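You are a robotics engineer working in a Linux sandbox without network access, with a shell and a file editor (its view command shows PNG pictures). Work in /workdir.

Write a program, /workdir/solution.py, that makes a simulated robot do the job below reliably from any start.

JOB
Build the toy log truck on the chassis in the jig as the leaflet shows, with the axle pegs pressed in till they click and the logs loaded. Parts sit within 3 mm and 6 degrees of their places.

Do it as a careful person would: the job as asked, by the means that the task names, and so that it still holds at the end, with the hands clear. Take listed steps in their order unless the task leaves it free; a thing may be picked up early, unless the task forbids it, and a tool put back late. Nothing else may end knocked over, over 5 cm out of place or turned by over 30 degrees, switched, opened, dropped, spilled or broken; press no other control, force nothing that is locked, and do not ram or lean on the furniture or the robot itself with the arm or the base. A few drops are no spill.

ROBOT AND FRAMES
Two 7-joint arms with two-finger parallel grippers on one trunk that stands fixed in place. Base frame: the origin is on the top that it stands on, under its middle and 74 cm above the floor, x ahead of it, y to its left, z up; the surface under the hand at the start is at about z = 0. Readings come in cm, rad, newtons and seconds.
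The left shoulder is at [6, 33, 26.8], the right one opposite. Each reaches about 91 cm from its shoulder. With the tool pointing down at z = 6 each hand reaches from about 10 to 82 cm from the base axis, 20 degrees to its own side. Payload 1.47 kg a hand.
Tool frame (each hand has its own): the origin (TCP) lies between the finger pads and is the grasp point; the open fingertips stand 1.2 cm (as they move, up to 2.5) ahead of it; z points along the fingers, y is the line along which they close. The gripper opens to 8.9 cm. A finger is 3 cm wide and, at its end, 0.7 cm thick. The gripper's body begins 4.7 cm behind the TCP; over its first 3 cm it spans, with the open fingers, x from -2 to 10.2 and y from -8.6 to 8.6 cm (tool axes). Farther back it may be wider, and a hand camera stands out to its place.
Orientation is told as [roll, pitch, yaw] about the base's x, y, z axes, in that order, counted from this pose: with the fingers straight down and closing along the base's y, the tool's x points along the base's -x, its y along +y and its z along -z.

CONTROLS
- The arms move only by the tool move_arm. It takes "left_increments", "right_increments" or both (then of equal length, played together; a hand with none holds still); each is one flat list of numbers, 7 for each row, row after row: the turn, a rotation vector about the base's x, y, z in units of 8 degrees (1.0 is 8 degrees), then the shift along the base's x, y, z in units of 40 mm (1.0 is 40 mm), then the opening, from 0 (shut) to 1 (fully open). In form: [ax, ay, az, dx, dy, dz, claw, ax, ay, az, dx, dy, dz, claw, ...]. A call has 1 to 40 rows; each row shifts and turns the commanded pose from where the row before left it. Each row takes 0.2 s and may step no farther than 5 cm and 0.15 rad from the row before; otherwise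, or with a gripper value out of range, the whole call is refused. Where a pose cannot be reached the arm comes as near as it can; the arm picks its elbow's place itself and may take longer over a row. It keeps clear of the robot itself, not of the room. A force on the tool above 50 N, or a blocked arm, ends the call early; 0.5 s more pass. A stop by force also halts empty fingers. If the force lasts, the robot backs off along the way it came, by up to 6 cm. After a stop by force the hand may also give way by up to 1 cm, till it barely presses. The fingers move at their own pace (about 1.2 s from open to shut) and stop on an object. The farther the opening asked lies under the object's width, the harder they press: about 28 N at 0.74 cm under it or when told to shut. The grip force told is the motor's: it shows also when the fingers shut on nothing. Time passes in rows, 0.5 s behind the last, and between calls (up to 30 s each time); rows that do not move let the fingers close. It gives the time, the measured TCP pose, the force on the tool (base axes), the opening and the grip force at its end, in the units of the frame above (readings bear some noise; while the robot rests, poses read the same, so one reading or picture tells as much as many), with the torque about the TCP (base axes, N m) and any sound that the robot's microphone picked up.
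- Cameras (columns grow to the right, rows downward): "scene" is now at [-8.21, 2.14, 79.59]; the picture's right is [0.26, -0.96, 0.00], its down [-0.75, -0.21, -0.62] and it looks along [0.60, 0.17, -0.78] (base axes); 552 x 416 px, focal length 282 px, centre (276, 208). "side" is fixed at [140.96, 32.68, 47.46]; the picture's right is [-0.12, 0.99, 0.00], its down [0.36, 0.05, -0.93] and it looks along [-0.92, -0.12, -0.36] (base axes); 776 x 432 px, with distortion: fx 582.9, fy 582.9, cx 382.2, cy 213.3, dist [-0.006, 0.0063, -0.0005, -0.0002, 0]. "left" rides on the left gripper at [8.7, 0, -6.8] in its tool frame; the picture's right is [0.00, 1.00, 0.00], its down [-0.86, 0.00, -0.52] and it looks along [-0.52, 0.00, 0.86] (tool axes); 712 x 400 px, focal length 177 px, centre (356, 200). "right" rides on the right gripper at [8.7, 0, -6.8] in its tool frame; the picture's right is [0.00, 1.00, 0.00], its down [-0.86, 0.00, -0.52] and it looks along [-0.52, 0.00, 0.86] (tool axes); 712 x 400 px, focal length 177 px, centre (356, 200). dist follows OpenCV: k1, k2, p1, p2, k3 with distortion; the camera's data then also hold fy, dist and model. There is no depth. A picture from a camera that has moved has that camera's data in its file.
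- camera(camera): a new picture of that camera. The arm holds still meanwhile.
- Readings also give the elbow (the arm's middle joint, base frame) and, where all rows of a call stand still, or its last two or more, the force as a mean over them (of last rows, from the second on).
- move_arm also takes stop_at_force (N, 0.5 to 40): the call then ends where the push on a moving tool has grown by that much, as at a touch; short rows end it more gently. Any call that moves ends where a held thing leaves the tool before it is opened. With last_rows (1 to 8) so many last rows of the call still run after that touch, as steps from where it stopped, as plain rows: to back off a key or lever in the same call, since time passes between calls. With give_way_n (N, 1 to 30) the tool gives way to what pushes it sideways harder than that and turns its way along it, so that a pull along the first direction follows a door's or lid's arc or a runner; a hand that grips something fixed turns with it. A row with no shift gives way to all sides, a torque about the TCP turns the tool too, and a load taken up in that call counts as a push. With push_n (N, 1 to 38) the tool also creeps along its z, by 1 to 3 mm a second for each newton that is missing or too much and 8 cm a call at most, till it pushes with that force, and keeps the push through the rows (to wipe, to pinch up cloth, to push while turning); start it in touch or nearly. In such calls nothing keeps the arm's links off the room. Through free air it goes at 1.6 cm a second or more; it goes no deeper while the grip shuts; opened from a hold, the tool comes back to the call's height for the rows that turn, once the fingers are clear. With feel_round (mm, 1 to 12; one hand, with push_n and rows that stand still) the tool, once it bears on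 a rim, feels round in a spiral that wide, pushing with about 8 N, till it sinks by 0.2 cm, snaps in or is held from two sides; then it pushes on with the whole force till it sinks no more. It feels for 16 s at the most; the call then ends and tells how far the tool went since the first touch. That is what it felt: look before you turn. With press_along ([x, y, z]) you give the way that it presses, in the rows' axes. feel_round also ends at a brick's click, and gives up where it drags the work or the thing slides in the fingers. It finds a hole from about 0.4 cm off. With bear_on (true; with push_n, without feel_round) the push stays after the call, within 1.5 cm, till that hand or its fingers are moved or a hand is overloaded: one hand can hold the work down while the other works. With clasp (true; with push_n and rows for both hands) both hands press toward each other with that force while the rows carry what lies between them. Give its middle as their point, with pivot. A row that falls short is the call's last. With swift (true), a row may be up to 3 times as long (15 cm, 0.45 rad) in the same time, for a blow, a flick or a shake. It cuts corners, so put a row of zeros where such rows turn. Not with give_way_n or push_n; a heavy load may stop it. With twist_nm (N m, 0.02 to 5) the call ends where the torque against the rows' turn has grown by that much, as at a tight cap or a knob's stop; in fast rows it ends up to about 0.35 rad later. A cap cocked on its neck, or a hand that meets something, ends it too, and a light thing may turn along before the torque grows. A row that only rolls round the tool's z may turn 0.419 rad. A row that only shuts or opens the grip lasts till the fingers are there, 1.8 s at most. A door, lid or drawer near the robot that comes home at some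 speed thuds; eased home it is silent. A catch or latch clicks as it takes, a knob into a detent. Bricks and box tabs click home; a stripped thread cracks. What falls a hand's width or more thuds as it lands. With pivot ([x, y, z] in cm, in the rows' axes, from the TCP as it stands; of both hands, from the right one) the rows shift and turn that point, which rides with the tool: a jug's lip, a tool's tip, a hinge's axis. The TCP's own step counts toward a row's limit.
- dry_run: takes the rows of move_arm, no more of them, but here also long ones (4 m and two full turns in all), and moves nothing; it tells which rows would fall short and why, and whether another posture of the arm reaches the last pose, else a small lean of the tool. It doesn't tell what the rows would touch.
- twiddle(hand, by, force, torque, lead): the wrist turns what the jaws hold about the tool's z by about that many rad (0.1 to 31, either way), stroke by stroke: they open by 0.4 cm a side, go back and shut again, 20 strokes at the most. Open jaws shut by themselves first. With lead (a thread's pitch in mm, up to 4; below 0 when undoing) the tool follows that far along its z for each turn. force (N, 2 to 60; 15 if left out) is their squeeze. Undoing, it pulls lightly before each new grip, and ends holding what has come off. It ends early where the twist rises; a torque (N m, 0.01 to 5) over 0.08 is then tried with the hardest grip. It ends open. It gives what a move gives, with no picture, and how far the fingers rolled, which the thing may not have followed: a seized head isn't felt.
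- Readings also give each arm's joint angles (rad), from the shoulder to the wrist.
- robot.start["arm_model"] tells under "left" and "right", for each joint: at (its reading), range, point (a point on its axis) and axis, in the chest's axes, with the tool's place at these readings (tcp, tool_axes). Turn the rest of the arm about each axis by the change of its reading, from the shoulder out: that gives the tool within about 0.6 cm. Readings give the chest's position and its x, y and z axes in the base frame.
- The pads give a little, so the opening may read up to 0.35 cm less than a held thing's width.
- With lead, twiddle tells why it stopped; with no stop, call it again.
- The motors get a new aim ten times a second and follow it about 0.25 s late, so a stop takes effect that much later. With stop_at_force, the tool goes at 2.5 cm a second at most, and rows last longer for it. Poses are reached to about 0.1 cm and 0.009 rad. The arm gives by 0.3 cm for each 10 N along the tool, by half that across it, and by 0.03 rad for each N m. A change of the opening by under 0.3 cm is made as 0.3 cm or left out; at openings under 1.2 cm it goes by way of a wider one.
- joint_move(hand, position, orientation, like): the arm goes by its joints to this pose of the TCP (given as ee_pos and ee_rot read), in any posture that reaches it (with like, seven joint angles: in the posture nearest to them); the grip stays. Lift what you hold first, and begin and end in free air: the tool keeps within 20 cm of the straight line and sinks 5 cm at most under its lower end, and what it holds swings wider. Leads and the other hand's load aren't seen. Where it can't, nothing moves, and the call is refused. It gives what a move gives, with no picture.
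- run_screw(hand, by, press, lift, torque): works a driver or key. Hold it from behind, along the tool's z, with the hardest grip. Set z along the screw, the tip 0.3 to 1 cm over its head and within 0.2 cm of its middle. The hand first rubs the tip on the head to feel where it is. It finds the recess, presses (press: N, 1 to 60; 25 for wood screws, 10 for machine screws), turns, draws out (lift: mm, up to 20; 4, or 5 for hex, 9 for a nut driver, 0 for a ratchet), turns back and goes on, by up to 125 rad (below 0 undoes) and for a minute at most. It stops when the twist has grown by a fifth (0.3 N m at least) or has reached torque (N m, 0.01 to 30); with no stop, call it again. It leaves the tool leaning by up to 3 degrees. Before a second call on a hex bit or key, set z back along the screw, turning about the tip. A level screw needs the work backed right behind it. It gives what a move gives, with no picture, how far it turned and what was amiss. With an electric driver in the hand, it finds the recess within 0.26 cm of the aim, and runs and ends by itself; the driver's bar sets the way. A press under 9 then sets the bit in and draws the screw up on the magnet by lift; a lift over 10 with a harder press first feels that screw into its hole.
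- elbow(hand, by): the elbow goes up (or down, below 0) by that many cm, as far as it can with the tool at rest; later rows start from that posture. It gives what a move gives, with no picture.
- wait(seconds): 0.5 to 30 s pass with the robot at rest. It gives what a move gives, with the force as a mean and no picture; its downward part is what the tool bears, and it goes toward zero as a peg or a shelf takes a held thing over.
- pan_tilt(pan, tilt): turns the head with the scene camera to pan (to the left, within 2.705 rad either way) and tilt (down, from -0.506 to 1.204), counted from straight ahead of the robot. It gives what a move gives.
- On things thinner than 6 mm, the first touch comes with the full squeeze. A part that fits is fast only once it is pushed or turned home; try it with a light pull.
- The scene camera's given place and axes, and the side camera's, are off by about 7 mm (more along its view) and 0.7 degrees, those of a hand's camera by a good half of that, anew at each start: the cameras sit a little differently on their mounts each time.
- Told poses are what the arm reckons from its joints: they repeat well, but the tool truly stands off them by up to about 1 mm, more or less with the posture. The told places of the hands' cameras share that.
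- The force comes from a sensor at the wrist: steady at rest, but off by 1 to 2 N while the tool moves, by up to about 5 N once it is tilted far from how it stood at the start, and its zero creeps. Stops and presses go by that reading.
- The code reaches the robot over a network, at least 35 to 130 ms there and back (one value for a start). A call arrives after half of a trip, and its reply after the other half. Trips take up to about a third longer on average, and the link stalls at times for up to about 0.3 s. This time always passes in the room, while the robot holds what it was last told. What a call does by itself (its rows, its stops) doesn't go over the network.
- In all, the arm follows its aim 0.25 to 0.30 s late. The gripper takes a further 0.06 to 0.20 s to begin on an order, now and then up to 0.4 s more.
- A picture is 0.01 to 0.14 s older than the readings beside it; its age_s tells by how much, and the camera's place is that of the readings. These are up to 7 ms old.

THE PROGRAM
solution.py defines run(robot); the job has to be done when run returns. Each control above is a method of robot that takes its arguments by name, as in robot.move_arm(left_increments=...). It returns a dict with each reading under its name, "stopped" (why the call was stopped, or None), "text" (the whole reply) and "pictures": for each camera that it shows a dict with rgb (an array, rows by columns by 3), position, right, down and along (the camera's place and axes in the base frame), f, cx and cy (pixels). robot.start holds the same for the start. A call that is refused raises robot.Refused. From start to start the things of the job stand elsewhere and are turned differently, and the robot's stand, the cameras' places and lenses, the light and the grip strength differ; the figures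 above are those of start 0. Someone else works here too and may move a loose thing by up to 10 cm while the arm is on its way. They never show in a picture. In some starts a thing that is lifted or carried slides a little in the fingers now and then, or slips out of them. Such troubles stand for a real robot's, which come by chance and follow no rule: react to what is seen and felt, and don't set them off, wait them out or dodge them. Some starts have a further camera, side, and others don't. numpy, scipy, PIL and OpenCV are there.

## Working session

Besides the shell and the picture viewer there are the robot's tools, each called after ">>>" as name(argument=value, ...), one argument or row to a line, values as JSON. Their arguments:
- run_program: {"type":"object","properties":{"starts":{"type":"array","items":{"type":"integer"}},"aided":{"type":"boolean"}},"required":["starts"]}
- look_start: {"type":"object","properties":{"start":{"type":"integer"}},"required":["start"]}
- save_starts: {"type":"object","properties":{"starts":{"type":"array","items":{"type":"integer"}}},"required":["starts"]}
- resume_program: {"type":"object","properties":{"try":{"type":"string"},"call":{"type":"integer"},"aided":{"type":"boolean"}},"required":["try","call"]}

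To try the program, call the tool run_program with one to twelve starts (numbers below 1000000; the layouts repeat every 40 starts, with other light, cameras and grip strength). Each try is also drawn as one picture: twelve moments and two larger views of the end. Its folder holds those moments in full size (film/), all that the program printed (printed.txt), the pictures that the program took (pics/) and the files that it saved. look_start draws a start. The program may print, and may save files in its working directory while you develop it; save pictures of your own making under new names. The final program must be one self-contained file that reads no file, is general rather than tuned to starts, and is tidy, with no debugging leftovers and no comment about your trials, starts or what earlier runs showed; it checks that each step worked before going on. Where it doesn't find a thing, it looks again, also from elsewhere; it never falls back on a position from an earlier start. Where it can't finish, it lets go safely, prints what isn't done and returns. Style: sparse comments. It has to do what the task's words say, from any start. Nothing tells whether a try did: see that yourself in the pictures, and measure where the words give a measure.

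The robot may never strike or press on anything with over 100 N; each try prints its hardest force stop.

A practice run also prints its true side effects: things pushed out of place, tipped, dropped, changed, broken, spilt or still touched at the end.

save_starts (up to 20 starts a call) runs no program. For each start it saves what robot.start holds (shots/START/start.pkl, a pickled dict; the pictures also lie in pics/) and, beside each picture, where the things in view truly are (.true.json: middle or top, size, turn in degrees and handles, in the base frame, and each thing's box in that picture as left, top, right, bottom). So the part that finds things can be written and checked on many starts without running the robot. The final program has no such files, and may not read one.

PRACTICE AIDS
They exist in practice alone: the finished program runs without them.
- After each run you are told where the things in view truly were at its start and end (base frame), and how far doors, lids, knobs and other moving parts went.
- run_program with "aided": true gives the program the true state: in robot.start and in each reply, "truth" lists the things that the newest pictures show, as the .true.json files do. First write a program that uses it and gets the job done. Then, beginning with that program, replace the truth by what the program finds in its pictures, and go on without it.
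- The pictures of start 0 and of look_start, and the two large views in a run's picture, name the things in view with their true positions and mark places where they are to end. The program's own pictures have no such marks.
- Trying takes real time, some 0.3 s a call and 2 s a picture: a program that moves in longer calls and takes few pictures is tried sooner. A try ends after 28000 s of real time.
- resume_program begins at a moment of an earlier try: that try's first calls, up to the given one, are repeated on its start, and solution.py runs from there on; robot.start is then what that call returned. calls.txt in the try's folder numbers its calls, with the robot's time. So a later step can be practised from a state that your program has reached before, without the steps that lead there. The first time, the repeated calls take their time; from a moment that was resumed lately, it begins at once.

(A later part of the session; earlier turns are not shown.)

```bash
cd /workdir && sed -i 's/^MODE=1/MODE=2/' solution.py; grep -n "pressed peg.*0.00 F" runs/030_start187/notes.txt | cut -c1-40; export OMP_NUM_THREADS=1; n=$(grep "pressed peg.*0.00 F" runs/030_start187/notes.txt | sed 's/^\[\([0-9]*\) .*/\1/'); python3 tmp/calls.py 030_start187 $((n-12)) $n | sed 's/ M \[[^]]*\]//; s/ z \[[^]]*\]//' | cut -c1-80; m=$(grep "pressed peg" runs/030_start187/notes.txt | sed -n 3p | sed 's/^\[\([0-9]*\) .*/\1/');  python3 tmp/calls.py 030_start187 $((m-14)) $m | sed 's/ M \[[^]]*\]//; s/ z \[[^]]*\]//' | cut -c1-80
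```

```text
100:[164 228s] pressed peg [ 0.18 -0.3  
152 move 1 [ 6.4  -8.45  5.58] F [-0.4  0.1 -0.3] w 2.23 0.0 ask [2.26]  
153 move 2 [ 6.41 -8.47 10.56] F [-0.4  0.1 -0.1] w 2.23 0.1 ask [2.26]  
154 move 1 [ 6.41 -8.49 10.56] F [-0.3  0.1 -0.4] w 0.0 15.9 ask [0.]  
155 move 5 [  6.55 -10.65   5.  ] F [-0.2  0.1 -0.1] w 0.0 16.0 ask [0.]  
156 move 5 [ 6.56 -9.56  5.07] F [-0.  -2.5 -0.3] w 0.0 16.0 ask [0.]  
157 move 1 [ 6.56 -9.42  5.1 ] F [ 0.1 -3.7 -0.3] w 0.0 16.2 ask [0.]  
158 move 1 [ 6.57 -9.4   5.12] F [ 0.2 -8.  -0.2] w 0.0 16.1 ask [0.]  
159 move 1 [ 6.6  -9.35  5.26] F [  0.5 -12.4  -1.3] w 0.0 15.4 ask [0.]  
160 move 1 [ 6.6  -9.26  5.2 ] F [  1.4 -15.   -1.4] w 0.0 16.0 ask [0.]  
161 move 1 [ 6.61 -9.16  5.22] F [  1.3 -15.3  -1.5] w 0.0 15.9 ask [0.]  
162 move 1 [ 6.64 -9.03  5.19] F [  1.4 -15.7  -1.4] w 0.0 15.7 ask [0.]  
163 move 1 [ 6.64 -8.82  5.25] F [  1.6 -15.3  -1.7] w 0.0 16.4 ask [0.]  
164 move 1 [ 6.79 -8.3   5.03] F [ 1.5 -7.4 -0.1] w 0.0 16.0 ask [0.]  
198 camera
199 move 1 [13.61  6.8  13.24] F [-0.1  0.1 -0.5] w 0.0 17.2 ask [0.]  
200 move 6 [  6.37 -10.51  13.21] F [ 0.1 -0.1 -0.3] w 0.0 17.8 ask [0.]  
201 move 2 [  6.38 -10.39   9.03] F [-0.2 -0.1 -0.4] w 0.0 18.3 ask [0.]  
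202 move 2 [  6.37 -10.43   5.05] F [-0.2  0.1 -0.4] w 0.0 17.8 ask [0.]  
203 move 5 [ 6.46 -9.3   5.06] F [-0.1  0.1 -0.4] w 0.0 17.2 ask [0.]  
204 move 1 [ 6.53 -8.99  5.01] F [-0.1  0.1 -0.3] w 0.0 17.8 ask [0.]  
205 move 1 [ 6.57 -8.76  5.03] F [-0.2 -0.1 -0.5] w 0.0 17.5 ask [0.]  
206 move 1 [ 6.55 -8.44  5.  ] F [-0.1  0.  -0.3] w 0.0 17.4 ask [0.]  
207 move 1 [ 6.58 -8.32  5.04] F [-0.  -1.8 -0.3] w 0.0 16.1 ask [0.]  
208 move 1 [ 6.55 -8.32  5.16] F [ 0.6 -5.4 -0.5] w 0.0 16.8 ask [0.]  
209 move 1 [ 6.57 -8.14  5.17] F [ 0.4 -8.  -0.3] w 0.0 16.0 ask [0.]  
210 move 1 [ 6.57 -7.86  5.08] F [ 0.4 -7.6  0.2] w 0.0 15.5 ask [0.]  
211 move 1 [ 6.61 -7.74  5.08] F [ 0.1 -7.9  0.5] w 0.0 15.9 ask [0.]  snap
212 move 1 [ 6.57 -7.52  5.08] F [ 0.4 -8.1  0.4] w 0.0 16.0 ask [0.]  
```

>>> resume_program(
  try="031_start245",
  call=204,
  aided=true,
)

```text
start 245: the program ran to its end; ended at 289 s after 33 calls; force stops 0; side effects: none; picture: runs/036_start245/film.png
truly, at the start (base frame, cm): log truck cab middle [84.6, 20.5, 4.1], turned -77.0 degrees; walnut truck wheel middle [66.8, 15.9, 3.9], turned 45.0 degrees; walnut truck wheel middle [41.3, 41.3, 3.9], turned 45.0 degrees; walnut truck wheel middle [61.1, 10.2, 3.9], turned 45.0 degrees; walnut truck wheel middle [35.7, 35.7, 3.9], turned 45.0 degrees; red stake middle [72.1, 10.6, 4.3], turned 135.0 degrees; red stake middle [68.2, 6.7, 4.3], turned 135.0 degrees; red stake middle [76.0, 6.7, 4.3], turned 135.0 degrees; red stake middle [72.1, 2.8, 4.3], turned 135.0 degrees; oak toy log middle [31.2, 41.7, 2.5], turned 135.0 degrees; oak toy log middle [27.3, 45.6, 2.5], turned 135.0 degrees; oak toy log middle [39.3, 54.0, 2.5], turned 135.0 degrees; headed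 axle peg middle [74.9, 24.1, 3.2], turned -136.0 degrees; headed axle peg middle [49.6, 49.4, 3.2], turned -135.0 degrees; headed axle peg middle [71.3, 20.6, 3.2], turned -136.0 degrees; headed axle peg middle [46.1, 45.9, 3.2], turned -135.0 degrees
truly, at the end (base frame, cm): log truck cab middle [84.6, 20.5, 4.0], turned -76.0 degrees; walnut truck wheel middle [62.0, 30.1, 3.9], turned -125.0 degrees; walnut truck wheel middle [55.5, 36.5, 3.9], turned -135.0 degrees; walnut truck wheel middle [53.0, 21.0, 3.9], turned 45.0 degrees; walnut truck wheel middle [46.5, 27.4, 3.9], turned 50.0 degrees; red stake middle [72.1, 10.6, 4.3], turned 135.0 degrees; red stake middle [68.2, 6.7, 4.3], turned 135.0 degrees; red stake middle [76.0, 6.7, 4.3], turned 135.0 degrees; red stake middle [72.1, 2.8, 4.3], turned 135.0 degrees; oak toy log middle [31.2, 41.7, 2.5], turned 135.0 degrees; oak toy log middle [27.3, 45.6, 2.5], turned 135.0 degrees; oak toy log middle [39.3, 54.0, 2.5], turned 135.0 degrees; headed axle peg middle [61.7, 30.5, 3.9], turned -135.0 degrees; headed axle peg middle [49.6, 49.4, 3.2], turned -134.0 degrees; headed axle peg middle [52.7, 21.3, 3.9], turned -134.0 degrees; headed axle peg middle [46.8, 27.1, 3.9], turned -133.0 degrees
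start tool [-6.21  8.49  5.38] F [-0.7  7.8  0.6] | wheel [-6.25  4.5   3.95] t88 | e peg [-6.18  6.27  3.85] t95
raised tool [-6.18  8.48  5.49] F [-1.3  4.  -1.2] | wheel [-6.18  4.43  4.05] t88 | e peg [-6.18  6.27  3.95] t94
left 0.02 tool [-6.22  7.74  5.5 ] F [-0.9  8.1  0.2] | wheel [-6.18  4.57  3.95] t90 | e peg [-6.25  5.49  3.85] t92
let go tool [-6.16  7.46 10.64] F [0.4 0.4 0. ] | wheel [-6.18  4.57  3.95] t90 | e peg [-6.25  5.49  3.95] t91
end tool [-6.02  8.57 10.11] F [-0.   0.3 -0.3] | wheel [-6.25  4.5   3.95] t88 | e peg [-6.25  4.08  3.95] t90
```

```bash
cd /workdir && cat tmp/ed.py && cat tmp/mkfinal.py | head -60 && sed -n 1,20p dev/h_job.py && sed -n 236,285p dev/h_job.py
```

```text
def sub(f,a,b,n=1):
    f='/workdir/dev/'+f;s=open(f).read();assert s.count(a)==n,(f,a,s.count(a));open(f,'w').write(s.replace(a,b))
def swap(f,a,b,new):
    f='/workdir/dev/'+f;s=open(f).read();assert s.count(a)==1,(a,s.count(a));i=s.index(a);j=s.index(b,i) if b else len(s);open(f,'w').write(s[:i]+new+s[j:])
import glob, re
s = ''.join(open(f).read() for f in sorted(glob.glob('/workdir/dev/[a-h]_*.py')))
def sub(a, b, n=1):
    global s
    assert s.count(a) == n, (a, s.count(a))
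    s = s.replace(a, b)

# notes
sub("            for T, support in fits: self.note('askew', part, T, start, support, view)\n", '')
sub('''
    def note(self, *args):
        pass
''', '', 2)
s = re.sub(r'(?m)^ *self\.note\(.*\n', '', s)
assert 'note(' not in s

# spacing
s = re.sub(r'\n{4,}', '\n\n\n', s)
sub('\n\ndef rough_jig', '\n\n# ---------------------------------------------------------------- finding things\n\ndef rough_jig')
s = re.sub(r'\n+(# -{20})', r'\n\n\n\1', s)

# long lines
sub('''        costs[(down > 0.15 * ahead) | (down < -0.8 * ahead) | (arm.strain(tools)[0] > 0.96) | arm.cramped(tools)] = np.inf
''', '''        costs[(down > 0.15 * ahead) | (down < -0.8 * ahead)] = np.inf
        costs[(arm.strain(tools)[0] > 0.96) | arm.cramped(tools)] = np.inf
''')
sub('''        starts = [(pivot @ pose(turn=about(Z, turn)) @ inv(pivot) @ part.pose, abs(turn) / 10 + 4 * (room == LEAST_ROOM))
                  for turn in ((-30, -15, 15, 30) if room == ROOM_TO_TURN else (0,))]
''', '''        turns, extra = (-30, -15, 15, 30) if room == ROOM_TO_TURN else (0,), 4 * (room == LEAST_ROOM)
        starts = [(pivot @ pose(turn=about(Z, turn)) @ inv(pivot) @ part.pose, abs(turn) / 10 + extra)
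                  for turn in turns]
''')
sub('''            start = self.see(part, start, [view], belief(0.06, 1) if part.astray else belief((0.01, 0.01, 0.2), 0.2, start))[0]
''', '''            prior = belief(0.06, 1) if part.astray else belief((0.01, 0.01, 0.2), 0.2, start)
            start = self.see(part, start, [view], prior)[0]
''')
sub('''            view, turn = self.look(), offset(arm.pose @ self.held, start)
            fits = [self.see(part, nudged(start, share * turn), [view], belief((0.6, 0.6, 0.15), (3, 3, 6)), (8, 5, 3, 1.5))
                    for share in (0, 0.33, 0.67, 1)]
            self.held = inv(view.tool) @ max(fits, key=lambda fit: fit[1])[0]
''', '''            view, turn = self.look(), offset(arm.pose @ self.held, start)
            prior = belief((0.6, 0.6, 0.15), (3, 3, 6))
            fits = [self.see(part, nudged(start, share * turn), [view], prior, (8, 5, 3, 1.5))
                    for share in (0, 0.33, 0.67, 1)]
            self.held = inv(view.tool) @ max(fits, key=lambda found: found[1])[0]
''')
sub('''                grip = length % 3 == 0 and cheapest([self.station(part, [(shifted(part.pose, shift), 0)], ROOM_TO_TAKE)],
                                                    grips(part.kind)[3], 100)
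''', '''                end = [(shifted(part.pose, shift), 0)]
                grip = length % 3 == 0 and cheapest([self.station(part, end, ROOM_TO_TAKE)], grips(part.kind)[3], 100)
''')

# a part that is in the fingers already needs no check against them
sub('''    """The tool poses that the grips lead to at the poses where a part is taken or left."""

    def __init__(self, arm, kind, options, held, widths, solids, room, lying=None):
        self.kind, self.held, self.widths, self.room, self.lying = kind, held, widths, room, lying
''', '''    """The tool poses that the grips lead to at the poses where a part is taken or left."""

    def __init__(self, arm, kind, options, held, widths, solids, room, lying=None, in_hand=False):


# ---------------------------------------------------------------- handling parts

# How far before its release a part can first touch something, the push (N) that seats it, and how far short it may end.
LEAD = {'wheel': 0.5, 'peg': 2.1, 'cab': 1.4, 'stake': 1.15, 'log': 2.4}
PUSH = {'wheel': 3, 'peg': 7, 'cab': 7, 'stake': 7, 'log': 2}
SHORT = {'wheel': 0.27, 'peg': 0.9, 'cab': 0.27, 'stake': 0.27, 'log': 0.9}
# A peg is let go once it is through the wheel, which then guides it as it is pressed home from behind.
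PEG_STANDS_OUT = 1.3
SPOTS_AT_HAND = [(0, -11.5), (0, 11.5), (-15, -10), (-15, 10), (-8, -11.5), (-8, 11.5), (8, 11.2), (-15, 20),
                 (11.3, 10.5), (-16, -18)]
SPOTS_ASIDE = [(-15.5, 0), (-14.5, -29.5), (9, -29.5), (-16, -11.5), (-16, 11.5)]
Plan = collections.namedtuple('Plan', 'cost approach grip width pinch room end options')


def standing_out(T, goal):
    """How far a peg that is in line with its hole stands out of it."""
    x, y, out = apply(inv(goal), T[:3, 3])
    return out if np.hypot(x, y) < 0.9 and angle(T[:3, 2], goal[:3, 2]) < 25 and -0.5 < out < 3.6 else np.inf
        arm.grip(max(self.width, arm.width) + ROOM_TO_LEAVE)
        self.load.pose, self.load = T, None
        self.go([shifted(arm.target, s * way_out(arm.target)) for s in (1, 5)])

    def press(self, part, goal):
        """Pushes a started peg home with the side of the shut fingers."""
        arm, out = self.arm, goal[:3, 2]
        tool = pose(goal[:3, 3] + 2.6 * out + (finger_reach(0) - 1.3) * Z, hand_axes(-90))
        arm.grip(0)
        above = shifted(tool, 2.6 * out + 4 * Z)
        if norm((above - arm.target)[:3, 3]) > 8:
            self.travel(above)
        self.go(arm.between(arm.target, above) + [shifted(tool, 2.6 * out)], touch=10)
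        unloaded = arm.force
        self.go([shifted(tool, (PEG_STANDS_OUT + 0.1) * out)], 0.3, touch=5)
        left = self.creep(shifted(tool, (PEG_STANDS_OUT + 0.1) * out), out, unloaded, 8)
        for _ in range(6 if left < 0.3 else 0):
            left = self.creep(shifted(tool, -0.6 * out), out, unloaded, 15)
            part.locked = arm.clicked
            if part.locked or left < 0.5:
                break
            self.go([shifted(arm.target, -0.15 * out)])
        if part.locked:
            self.go([shifted(arm.target, -0.15 * out)])
        self.note('pressed', part, arm.pose, tool, part.locked, None)
        self.go([shifted(arm.pose, 0.6 * out)], 0.5)
        self.go([shifted(arm.target, 0.5 * out + 5 * Z)])
        arm.grip(4.0)
        if part.locked:
            part.pose = goal
        else:
            part.lose()
            self.jolted = True
            raise Setback('the peg did not click')

    def seat(self, part, plan, goal):
        """Puts a part in at a goal, presses it home if it is a peg, and looks whether it sits there."""
        if plan:
            self.take(part, plan)
            self.put(part, plan.end, plan.options)
        if part.kind == 'peg':
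            self.press(part, goal)
        part.pose = goal
        if not self.is_there(part, [self.look()]):
            part.lose()
            raise Setback(f'the {part.kind} does not sit in its place')

    def park(self, part, plan):
        if not plan:
            self.shove(part)
```

```bash
cd /workdir && ls && wc -l dev/*.py && cat dev/h_job.py
```

```text
dev
fin
mk.sh
pics
runs
shots
solution.py
start0
tmp
    87 dev/a_geom.py
   136 dev/b_model.py
   217 dev/c_vision.py
   147 dev/d_find.py
   155 dev/e_arm.py
    34 dev/exp0.py
   173 dev/f_plan.py
   301 dev/g_cell.py
   147 dev/g_stand.py
   527 dev/h_job.py
    45 dev/kin0.py
    59 dev/z_cab.py
    58 dev/z_debug.py
    74 dev/z_drop.py
    72 dev/z_exp.py
    68 dev/z_pegs.py
    68 dev/z_pegs0.py
  2368 total


# ---------------------------------------------------------------- handling parts

# How far before its release a part can first touch something, the push (N) that seats it, and how far short it may end.
LEAD = {'wheel': 0.5, 'peg': 2.1, 'cab': 1.4, 'stake': 1.15, 'log': 2.4}
PUSH = {'wheel': 3, 'peg': 7, 'cab': 7, 'stake': 7, 'log': 2}
SHORT = {'wheel': 0.27, 'peg': 0.9, 'cab': 0.27, 'stake': 0.27, 'log': 0.9}
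# A peg is let go once it is through the wheel, which then guides it as it is pressed home from behind.
PEG_STANDS_OUT = 1.3
SPOTS_AT_HAND = [(0, -11.5), (0, 11.5), (-15, -10), (-15, 10), (-8, -11.5), (-8, 11.5), (8, 11.2), (-15, 20),
                 (11.3, 10.5), (-16, -18)]
SPOTS_ASIDE = [(-15.5, 0), (-14.5, -29.5), (9, -29.5), (-16, -11.5), (-16, 11.5)]
Plan = collections.namedtuple('Plan', 'cost approach grip width pinch room end options')


def standing_out(T, goal):
    """How far a peg that is in line with its hole stands out of it."""
    x, y, out = apply(inv(goal), T[:3, 3])
    return out if np.hypot(x, y) < 0.9 and angle(T[:3, 2], goal[:3, 2]) < 25 and -0.5 < out < 3.6 else np.inf


def release_poses(kind, goal):
    if kind == 'log':
        return [(shifted(goal, h * Z), 3 * h) for h in (0.1, 0.4, 0.7, 1.0, 1.3, 1.6)]
    return [(shifted(goal, PEG_STANDS_OUT * goal[:3, 2]) if kind == 'peg' else goal, 0)]


def aims(kind, goal):
    """Shifts of the aim to try one after another."""
    if kind in ('wheel', 'log'):
        return [np.copysign(0.03, goal[1, 3]) * n * Y for n in (0.7, 2.7, -1.3, 0.7, 4.7, -3.3, 1.7, -0.3, -5)]
    # A peg that comes a little high only lifts the wheel, while one that comes low jams in it.
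    axis, first, centre = (Y, Z, 0.12 * Z) if kind == 'peg' else (Z, -Y, 0)
    rings = (0, [0]), (0.13, (0, 180, 60, 240, 120, 300)), (0.26, range(0, 1080, 108))
    return [centre + radius * about(axis, turn) @ first for radius, turns in rings for turn in turns]


def resting_poses(kind, spot):
    """Poses in which a part can be left on a spot of the board, with their costs."""
    if kind == 'cab':
        faces = (np.eye(3), 0), (about(Y, -90), 8), (about(X, 90), 8), (about(X, -90), 8)
        turns = [(about(Z, yaw) @ face, cost + (yaw % 180 != 0)) for face, cost in faces for yaw in range(0, 360, 45)]
    else:
        yaws = {'stake': range(0, 360, 30), 'peg': range(0, 360, 45)}.get(kind, range(0, 180, 45))
        turns = [(about(Z, yaw) @ about(Y, 90), 0) for yaw in yaws] + [(np.eye(3), 0)] * (kind == 'wheel')
    options = []
    for turn, cost in turns:
        points = part_points(kind) @ turn.T
        low, high = points.min(0), points.max(0)
        options.append((pose([*spot - (low + high)[:2] / 2, BOARD - low[2]], turn), cost))
    return options


def lies(kind, T):
    """Whether a round part is down on the board, so that it can't fall over."""
    return kind != 'cab' and T[2, 3] < BOARD + 1.2


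class Hand(Cell):
    """Takes parts and puts them in."""

    def __init__(self, robot):
        super().__init__(robot)
        self.gripped, self.doubt, self.dice = None, 0.0, np.random.default_rng(0)

    def station(self, part, options, room, lying=None):
        held, widths, _, _ = grips(part.kind)
        return Station(self.arm, part.kind, options, held, widths, self.obstacles(part), room, lying)

    def plan(self, part, options, room=ROOM_TO_TAKE):
        """The best way to move a part to one of some poses. With room to turn, the shutting fingers turn it first."""
        held, widths, pinches, costs = grips(part.kind)
        pivot = pose(apply(part.pose, PINCHES[part.kind][0][0]))
        starts = [(pivot @ pose(turn=about(Z, turn)) @ inv(pivot) @ part.pose, abs(turn) / 10 + 4 * (room == LEAST_ROOM))
                  for turn in ((-30, -15, 15, 30) if room == ROOM_TO_TURN else (0,))]
        taking, leaving = self.station(part, starts, room, part.pose), self.station(part, options, ROOM_TO_LEAVE)
        found = cheapest([taking, leaving], costs + self.doubt * self.dice.random(len(costs)))
        if found:
            cost, g, (first, last) = found
            approach = inv(part.pose) @ taking.poses[first] @ held[g]
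            return Plan(cost, approach, held[g], widths[g], pinches[g], room, leaving.poses[last], options)

    def replan(self, options):
        """The best of some poses for the held part, as it now sits in the fingers."""
        station = Station(self.arm, self.load.kind, options, inv(self.held)[None], np.array([self.arm.width]),
                          self.obstacles(), ROOM_TO_LEAVE)
        found = cheapest([station], np.zeros(1))
        if not found:
            raise Setback(f'the {self.load.kind} sits badly in the fingers')
        return station.poses[found[2][0]]

    def plan_to_leave(self, part, stops):
        """As `plan`, for a move that need not be exact."""
        lifted = [(shifted(T, 0.6 * Z), cost + 2.4) for T, cost in stops if lies(part.kind, T)]
        rooms = ROOM_TO_TAKE, ROOM_TO_TURN if part.kind == 'cab' else LEAST_ROOM
        plans = [self.plan(part, stops + lifted, room) for room in rooms if stops]
        return min(filter(None, plans), key=lambda plan: plan.cost, default=None)

    def rests(self, part, spots):
        """The resting poses on some spots in which a part is clear of everything."""
        room = Room([s for s in self.obstacles(part) if PAINTS[s[3]] != 'board'])
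        gaps = [(T, cost, room.gaps(apply(T, part_points(part.kind)), 2.5, False).min())
                for spot in spots for T, cost in resting_poses(part.kind, spot)]
        return [(T, cost + 2.5 - gap) for T, cost, gap in gaps if gap > 0.7]

    def detour(self, part, options):
        """The best move to a stop, on the board or in a holder, from which the part gets on more easily."""
        kind, costs = part.kind, grips(part.kind)[3]
        holders = [(T, 0) for T in HOLDERS.get(kind, []) if kind in ('wheel', 'stake') and not self.taken(kind, T)]
        places = holders + self.rests(part, SPOTS_AT_HAND)
        stands = [(T, 5) for T, _ in places if kind != 'cab' and not lies(kind, T)]
        direct, onward = (self.station(part, ends, ROOM_TO_LEAVE) for ends in (options, options + stands))
        stops, least = [], np.inf
        for T, cost in places:
            stations = [self.station(part, [(T, 0)], ROOM_TO_TAKE), onward if lies(kind, T) else direct]
            found = cheapest(stations, costs, 400, least + 4 if lies(kind, T) else np.inf)
            if found:
                stops.append((T, cost + 2 * found[0] + 3))
                least = min(least, found[0]) if lies(kind, T) else least
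        return self.plan_to_leave(part, stops)

    def take(self, part, plan):
        arm, kind, start = self.arm, part.kind, part.pose
        arm.opening = min(plan.width + plan.room, FULL_WIDTH)
        tool = start @ plan.approach
        self.travel(shifted(tool, 4.5 * way_out(tool)))
        view = self.look()
        seen, support = self.see(part, start, [view], belief(0.15, 3))
        self.note('pick', part, seen, start, support, view)
        if support < 0.42 or not near(kind, seen, start, 0.4, 7):
            part.lose()
            raise Setback(f'the {kind} is not where it was')
        if part.astray or kind == 'log':
            start = self.see(part, start, [view], belief(0.06, 1) if part.astray else belief((0.01, 0.01, 0.2), 0.2, start))[0]
        tool = start @ plan.approach
        if not self.go([shifted(tool, 2 * way_out(tool)), tool], touch=10) and norm((arm.pose - tool)[:3, 3]) > 0.25:
            raise Setback(f'the fingers met something at the {kind}')
        arm.settle(tool, 0.1, 1)
        if norm((arm.pose - tool)[:3, 3]) > 0.5:
            raise Setback(f'the hand does not get to the {kind}')
        arm.grip(plan.width - 0.9)
        self.width, self.askew = plan.width, 2.8 * (plan.room == ROOM_TO_TURN)
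        if not self.holding():
            part.lose()
            raise Setback(f'the fingers did not get hold of the {kind}')
        # The pads centre the part between them and leave it as it lay in their plane.
        self.held = nudged(np.eye(4), offset(inv(arm.pose) @ tool, np.eye(4)) * (1, 0, 1, 0, 1, 0)) @ inv(plan.grip)
        self.load, self.pinch, part.step = part, plan.pinch, None
        if self.askew:
            view, turn = self.look(), offset(arm.pose @ self.held, start)
            fits = [self.see(part, nudged(start, share * turn), [view], belief((0.6, 0.6, 0.15), (3, 3, 6)), (8, 5, 3, 1.5))
                    for share in (0, 0.33, 0.67, 1)]
            self.held = inv(view.tool) @ max(fits, key=lambda fit: fit[1])[0]
            for T, support in fits: self.note('askew', part, T, start, support, view)
        self.gripped = self.held

    def way_off(self, part):
        """The shift that frees a part from where it was taken."""
        for kind, goal in STEPS:
            if kind == part.kind == 'peg' and np.isfinite(standing_out(part.pose, goal)):
                return (4.2 - standing_out(part.pose, goal)) * goal[:3, 2]
        return (LEAD[part.kind] + 1.0) * Z

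    def check_load(self):
        """Looks how the part sits in the fingers, and tells whether it has slid there."""
        view, part = self.look(), self.load
        T, up = view.tool @ self.gripped, way_out(view.tool)
        pinch = pose(apply(T, self.pinch), np.column_stack([np.cross(view.tool[:3, 1], up), view.tool[:3, 1], up]))
        shape, scenes = placed(SHAPES[part.kind], inv(pinch) @ T), [(view, JIG + self.scenery(view, part))]
        firm, loose = belief((0.04, 0.05, 0.1), (0.5, 2, 0.5), pinch), belief((0.08, 0.03, 0.5), (0.5, 12, 0.5), pinch)
        best, support = fit(shape, pinch, scenes, firm, (4, 2, 1.5), 1.5, True)
        self.note('held', part, best @ inv(pinch) @ T, T, support, view)
        most = max(support + 0.25, 0.55)
        for drop, pitch in itertools.product((0, 0.5, 1), (0, -10, 10, -22, 22)) if most < 1 else []:
            guess = pinch @ pose(-drop * Z, about(Y, pitch))
            seen, support = fit(shape, pinch, scenes, loose, (6, 3, 1.5), 1.5, True, guess)
            support -= 0.03 * drop + 0.002 * abs(pitch)
            if support > most:
                best, most = seen, support
        best = best @ inv(pinch) @ T
        self.held = inv(view.tool) @ best
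        slid = not near(part.kind, best, T, 0.25, 3.5)
        if slid:
            self.note('SLID', part, best, T, most, view)
            self.gripped = self.held
        return slid

    def creep(self, tool, back, unloaded, limit):
        """Pushes on in short steps till the pose, a click or the force limit, and tells what is left.

        On a level way the hand keeps in line; going down it follows what guides it sideways.
        """
        arm, eased = self.arm, 0
        for _ in range(30):
            error, force = offset(tool, arm.pose)[:3], arm.force - unloaded
            left, push = -error @ back, force @ back
            guided = back[2] > 0.5 and norm(force[:2]) > 2.5 and eased < 6
            self.note('creep', self.load, arm.pose, tool, push, None)
            if left < 0.05 or push > limit and not guided or arm.clicked:
                break
            aside = 0.03 * (force - push * back) * guided if back[2] > 0.5 else 0.7 * (error + left * back)
            step = 0 if push > limit else 0.15 if push > limit - 5 else 0.25
            eased += push > limit
            self.go([shifted(arm.target, np.clip(aside, -0.15, 0.15) - step * back)])
        return left

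    def put(self, part, end, options):
        """Carries the held part over and seats it, trying round the aim where it does not go in."""
        arm, kind, lead = self.arm, part.kind, LEAD[part.kind]
        back = end[:3, 2] if kind == 'peg' else Z
        apart = {'wheel': 0.8, 'log': -0.1}.get(kind, 0) * np.sign(round(end[1, 3], 1)) * Y
        self.travel(shifted(end, (lead + 1.3) * back + apart) @ inv(self.held), self.way_off(part))
        clear, tries = lead + 0.25, aims(kind, end)
        for _ in range(len(tries)):
            if self.check_load():
                end, tries = self.replan(options), aims(kind, end)
                self.travel(shifted(end, (lead + 1.3) * back + apart) @ inv(self.held))
                self.check_load()
            tool = shifted(end, tries.pop(0) + apart * (kind == 'log')) @ inv(self.held)
            before = shifted(tool, clear * back)
            self.go([before])
            arm.settle(before, 0.2 if kind == 'log' else np.where(np.abs(back) > 0.5, 0.2, 0.06))
            unloaded, beyond = arm.force, 0.15 * (kind not in ('peg', 'log'))
            self.go([shifted(arm.target, -(clear + beyond) * back)], 0.25, touch=min(PUSH[kind] + 2, 5))
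            left = self.creep(shifted(tool, -2 * beyond * back), back, unloaded, PUSH[kind]) - 2 * beyond
            self.note('insert', part, arm.pose @ self.held, end, left, None)
            if left < SHORT[kind]:
                return self.let_go(arm.pose @ self.held)
            self.go([shifted(tool, (lead + 1.3) * back)], 0.5)
        raise Setback(f'the {kind} does not go in')

    def let_go(self, T):
        arm = self.arm
        self.go([shifted(arm.target, np.clip((arm.pose - arm.target)[:3, 3], -0.5, 0.5) * (norm(arm.force) > 2.5))])
        arm.grip(max(self.width, arm.width) + ROOM_TO_LEAVE)
        self.load.pose, self.load = T, None
        self.go([shifted(arm.target, s * way_out(arm.target)) for s in (1, 5)])

    def press(self, part, goal):
        """Pushes a started peg home with the side of the shut fingers."""
        arm, out = self.arm, goal[:3, 2]
        tool = pose(goal[:3, 3] + 2.6 * out + (finger_reach(0) - 1.3) * Z, hand_axes(-90))
        arm.grip(0)
        above = shifted(tool, 2.6 * out + 4 * Z)
        if norm((above - arm.target)[:3, 3]) > 8:
            self.travel(above)
        self.go(arm.between(arm.target, above) + [shifted(tool, 2.6 * out)], touch=10)
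        unloaded = arm.force
        self.go([shifted(tool, (PEG_STANDS_OUT + 0.1) * out)], 0.3, touch=5)
        left = self.creep(shifted(tool, (PEG_STANDS_OUT + 0.1) * out), out, unloaded, 8)
        for _ in range(6 if left < 0.3 else 0):
            left = self.creep(shifted(tool, -0.6 * out), out, unloaded, 15)
            part.locked = arm.clicked
            if part.locked or left < 0.5:
                break
            self.go([shifted(arm.target, -0.15 * out)])
        if part.locked:
            self.go([shifted(arm.target, -0.15 * out)])
        self.note('pressed', part, arm.pose, tool, part.locked, None)
        self.go([shifted(arm.pose, 0.6 * out)], 0.5)
        self.go([shifted(arm.target, 0.5 * out + 5 * Z)])
        arm.grip(4.0)
        if part.locked:
            part.pose = goal
        else:
            part.lose()
            self.jolted = True
            raise Setback('the peg did not click')

    def seat(self, part, plan, goal):
        """Puts a part in at a goal, presses it home if it is a peg, and looks whether it sits there."""
        if plan:
            self.take(part, plan)
            self.put(part, plan.end, plan.options)
        if part.kind == 'peg':
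            self.press(part, goal)
        part.pose = goal
        if not self.is_there(part, [self.look()]):
            part.lose()
            raise Setback(f'the {part.kind} does not sit in its place')

    def park(self, part, plan):
        if not plan:
            self.shove(part)
            raise Setback(f'the {part.kind} could not be taken where it lay')
        for T in HOLDERS.get(part.kind, []):
            if near(part.kind, plan.end, T, 0.1, 1):
                return self.seat(part, plan._replace(options=[(T, 0)]), T)
        self.take(part, plan)
        end = self.replan(plan.options) if self.askew else plan.end
        self.set_down(end @ inv(self.held), self.way_off(part))
        views = self.look_at(part.middle) or [self.look()]
        part.pose, support = self.see(part, part.pose, views, belief(0.4, 5), (8, 4, 2, 1.5))
        self.note('aside', part, part.pose, end, support, None)
        if support < 0.62:
            part.lose()
            raise Setback(f'the {part.kind} did not stay where it was put')

    def pushes(self, part):
        """Clear level shifts after which a part can be gripped, as (heading, length), the best first."""
        points, others = apply(part.pose, part_points(part.kind)), Room(self.obstacles(part))
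        least, found = np.minimum(others.gaps(points), 0) - 0.12, []
        for heading in heading_of(part.pose[:3, 2]) + np.arange(0, 360, 22.5):
            for length in range(1, 10):
                shift = length * about(Z, heading) @ X
                if (others.gaps(points + shift) < least).any() or part.middle[0] + shift[0] > BENCH_EDGE - 5:
                    break
                grip = length % 3 == 0 and cheapest([self.station(part, [(shifted(part.pose, shift), 0)], ROOM_TO_TAKE)],
                                                    grips(part.kind)[3], 100)
                if grip:
                    found.append((grip[0] + 0.3 * length + self.doubt * self.dice.random(), heading, length))
        return [push[1:] for push in sorted(found)]

    def stroke(self, part, heading, length):
        """The first and last pose of the shut fingers for a push, if there is room for it."""
        way, hand = about(Z, heading) @ X, hand_points(0)
        others, own = Room(self.obstacles(part)), Room(placed(SHAPES[part.kind], part.pose))
        floor, strokes = apply(part.pose, part_points(part.kind))[:, 2].min(), []
        for turn, lean, roll, side in itertools.product(range(0, 360, 90), (0, 20, -20, 40, -40), (0, 20, -20, 35, -35),
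                                                        0.7 * np.arange(-3, 4)):
            tool = pose(turn=hand_axes(heading + turn, lean) @ about(X, roll))
            tips = apply(tool, hand[0][0])
            low = tips[tips[:, 2] < tips[:, 2].min() + 1]
            place = np.r_[(part.middle - low.mean(0) + side * np.cross(Z, way))[:2], floor + 0.25 - low[:, 2].min()]
            if awkwardness(self.arm, shifted(tool, place)) < 20 and own.gaps(tips + place, 1, False).min() < -0.3:
                while own.gaps(tips + place, 1, False).min() < 0.35:
                    place -= 0.2 * way
                ends = np.array([shifted(tool, place + s * way) for s in (0, length + 0.5)])
                strokes.append((awkwardness(self.arm, ends).sum() + 2 * side ** 2 + 2 * (turn % 180 == 0), ends))
        for cost, ends in sorted(strokes, key=lambda stroke: stroke[0]):
            path = [shifted(ends[0], s * way) for s in np.linspace(0, length + 0.5, length + 2)]
            if cost < 40 and others.spare(hand, path + [shifted(T, h * Z) for T in ends for h in (2, 4)], 0) >= 0:
                return ends

    def shove(self, part):
        """Pushes a hemmed-in part out into the open."""
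        arm = self.arm
        for heading, length in self.pushes(part) if part.astray else []:
            ends = self.stroke(part, heading, length)
            if ends is not None:
                self.note('shove', part, ends[1], ends[0], heading, None)
                arm.opening = 0
                self.travel(shifted(ends[0], 4 * Z))
                arm.grip(0)
                if self.go([ends[0]], touch=6):
                    self.go([ends[1]], touch=6)
                part.pose = shifted(part.pose, (arm.pose - ends[0])[:3, 3] * (1, 1, 0))
                self.go([shifted(arm.pose, -0.4 * about(Z, heading) @ X + h * Z) for h in (0, 5)])
                part.lose()
                return

    def put_aside(self, other, part, options):
        """Moves a part to where it leaves room for another one's move."""
        lying = other.pose
        plans = [self.plan_to_leave(other, self.rests(other, [spot])) for spot in SPOTS_ASIDE
                 if norm(other.middle[:2] - spot) > 2]
        best, least = None, np.inf
        for plan in sorted(filter(None, plans), key=lambda plan: plan.cost):
            if plan.cost < least:
                other.pose = plan.end
                after = self.plan(part, options)
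                other.pose, cost = lying, plan.cost + (after.cost if after else 99)
                if cost < least:
                    best, least = plan, cost
        self.park(other, best)

    def set_down(self, tool, rise=None):
        self.travel(shifted(tool, 1.5 * Z), rise)
        self.go([shifted(tool, -0.3 * Z)], 0.3, touch=4)
        self.let_go(self.arm.pose @ self.held)

    def unload(self):
        """Lays down whatever is in the hand, as it is held, on a free spot of the board."""
        part, tool = self.load, self.arm.target
        points = apply(tool @ self.held, part_points(part.kind))
        lowest = min(points[:, 2].min(), apply(tool, hand_points(self.width)[0][0])[:, 2].min())
        room = Room(self.part_solids())
        spot = max(SPOTS_AT_HAND[:2], key=lambda spot: room.gaps(np.array([[*spot, 3.0]]), 5.0, False)[0])
        self.set_down(shifted(tool, [*spot - points.mean(0)[:2], BOARD - lowest]))
        part.lose()


# ---------------------------------------------------------------- the job

ATTEMPTS = 6
# Costs of a plan: one that is taken at once, and one above which things are rather moved first.
EASY, AWKWARD = 6, 14


class Job(Hand):
    def __init__(self, robot):
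        super().__init__(robot)
        self.stand, self.pans = Stand(robot), itertools.cycle((0.2, 0.6, -0.2))
        self.pictures = [robot.start['pictures'][name] for name in ('scene', 'left', 'right')]

    def missing(self):
        done = {part.step for part in self.parts}
        return [step for step in range(len(STEPS)) if step not in done]

    def in_the_way(self, part, goal, within):
        kind = part.kind
        shapes = [placed(SHAPES[kind], T) for T in (part.pose, goal, shifted(goal, 5 * goal[:3, 2] * (kind == 'peg')))]
        room = Room(sum(shapes, []))
        return [other for other in self.parts if other is not part and other.astray
                and room.gaps(apply(other.pose, part_points(other.kind)), within, False).min() < within]

    def prepare(self, part, goal, options):
        """A plan to put a part in, after moving its neighbours or itself where that makes it easier."""
        plan = self.plan(part, options)
        for other in self.in_the_way(part, goal, 7.0):
            if not plan or plan.cost > AWKWARD:
                self.put_aside(other, part, options)
                plan = self.plan(part, options)
        for _ in range(3):
            detour = (not plan or plan.cost > AWKWARD) and self.detour(part, options)
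            if not detour or plan and 2 * plan.cost < detour.cost:
                break
            self.park(part, detour)
            plan = self.plan(part, options)
        if not plan:
            self.shove(part)
            raise Setback(f'the {part.kind} could not be put in from where it lay')
        return plan

    def choose(self, kind, goal, options):
        """The nearest part of a kind that is easy to put in, else the nearest one."""
        spare = sorted((p for p in self.parts if p.kind == kind and p.step is None and p.pose is not None),
                       key=lambda p: norm((p.pose - goal)[:3, 3]))
        if not spare:
            raise Setback(f'no {kind} is to be found')
        for part in spare if len(spare) > 1 and norm((spare[0].pose - goal)[:3, 3]) > 3.6 else []:
            plan = self.plan(part, options)
            if plan and plan.cost < (EASY if kind == 'log' else AWKWARD):
                return part
        return min(spare, key=lambda p: kind == 'wheel' and abs(p.pose[2, 2]) > 0.7 and p.pose[2, 3] < DECK)

    def do(self, step):
        kind, goal = STEPS[step]
        options = release_poses(kind, goal)
        part = self.choose(kind, goal, options)
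        for other in self.in_the_way(part, goal, 3.0):
            self.put_aside(other, part, options)
        started = kind == 'peg' and standing_out(part.pose, goal) < PEG_STANDS_OUT + 0.35
        self.seat(part, None if started else self.prepare(part, goal, options), goal)
        part.step = step

    def clear_hand(self):
        arm = self.arm
        if self.load and self.holding():
            self.unload()
        if self.load:
            self.load.lose()
        self.load = None
        if arm.squeeze > 5:
            arm.grip(arm.width + ROOM_TO_LEAVE)
        if arm.pose[2, 3] < 15:
            arm.move([shifted(arm.target, 3 * way_out(arm.target))], 1.0)
            arm.move([arm.raised(arm.target, 16)])
        if arm.cramped(arm.pose):
            arm.park()
        arm.opening = FULL_WIDTH

    def take_stock(self, views):
        """Checks that every part is where it is thought to be, and finds those that are not."""
        for part in self.parts:
            if part.pose is not None and not self.is_there(part, views):
                part.lose()
        for part in self.parts:
            if part.pose is None and part.searches < 3 and self.find(part, views) and part.kind != 'peg':
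                for step in self.missing():
                    if STEPS[step][0] == part.kind and near(part.kind, part.pose, STEPS[step][1], PLAY[part.kind], 6):
                        part.pose, part.step = STEPS[step][1], step

    def fresh_pictures(self):
        """Pictures of the bench with the arm out of the way, and the head turned elsewhere each time."""
        self.arm.park()
        self.robot.pan_tilt(pan=next(self.pans), tilt=0.9)
        return [self.robot.camera(camera=name)['pictures'][name] for name in ('scene', 'left')]

    def find_board(self):
        """The jig's rough pose, once the other arm and the leaflet's stand are out of the way."""
        if not self.stand.aloft:
            self.stand.arm.park()
            pictures, self.pictures = self.pictures or self.fresh_pictures(), None
            jig = rough_jig(pictures)
            if not self.stand.covers_board(pictures[0], jig):
                return jig
            self.arm.park()
            self.stand.lift()
        return rough_jig(self.fresh_pictures())

    def build(self):
        """Works through the steps, and takes stock after each setback and at the end."""
        setbacks, sure = {}, False
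        while not sure or self.missing():
            step = (self.missing() + [len(STEPS)])[0]
            try:
                if not sure:
                    self.clear_hand()
                    self.take_stock(self.overview() if self.surveyed else self.survey(self.find_board()))
                    sure = True
                else:
                    self.doubt = 0.7 * setbacks.get(step, 0)
                    self.do(step)
                    sure = bool(self.missing())
            except (Setback, self.robot.Refused) as trouble:
                print(f'Setback: {trouble}')
                self.note('SETBACK ' + str(trouble), None, None, None, 0, None)
                sure, setbacks[step] = False, setbacks.get(step, 0) + 1
                if setbacks[step] >= ATTEMPTS:
                    return

    def finish(self):
        for _ in range(2):
            try:
                self.clear_hand()
                self.arm.move([self.arm.raised(self.arm.target, 25)])
                if self.stand.aloft:
                    self.arm.park()
                    self.stand.put_back(placed(JIG + self.part_solids(), self.jig))
                break
            except (Setback, self.robot.Refused) as trouble:
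                print(f'Setback: {trouble}')
        missing = [STEPS[step][0] for step in self.missing()]
        print('Not in place: ' + ', '.join(f'{missing.count(kind)} x {kind}' for kind in SHAPES if kind in missing)
              if missing else 'The truck is built.')
```

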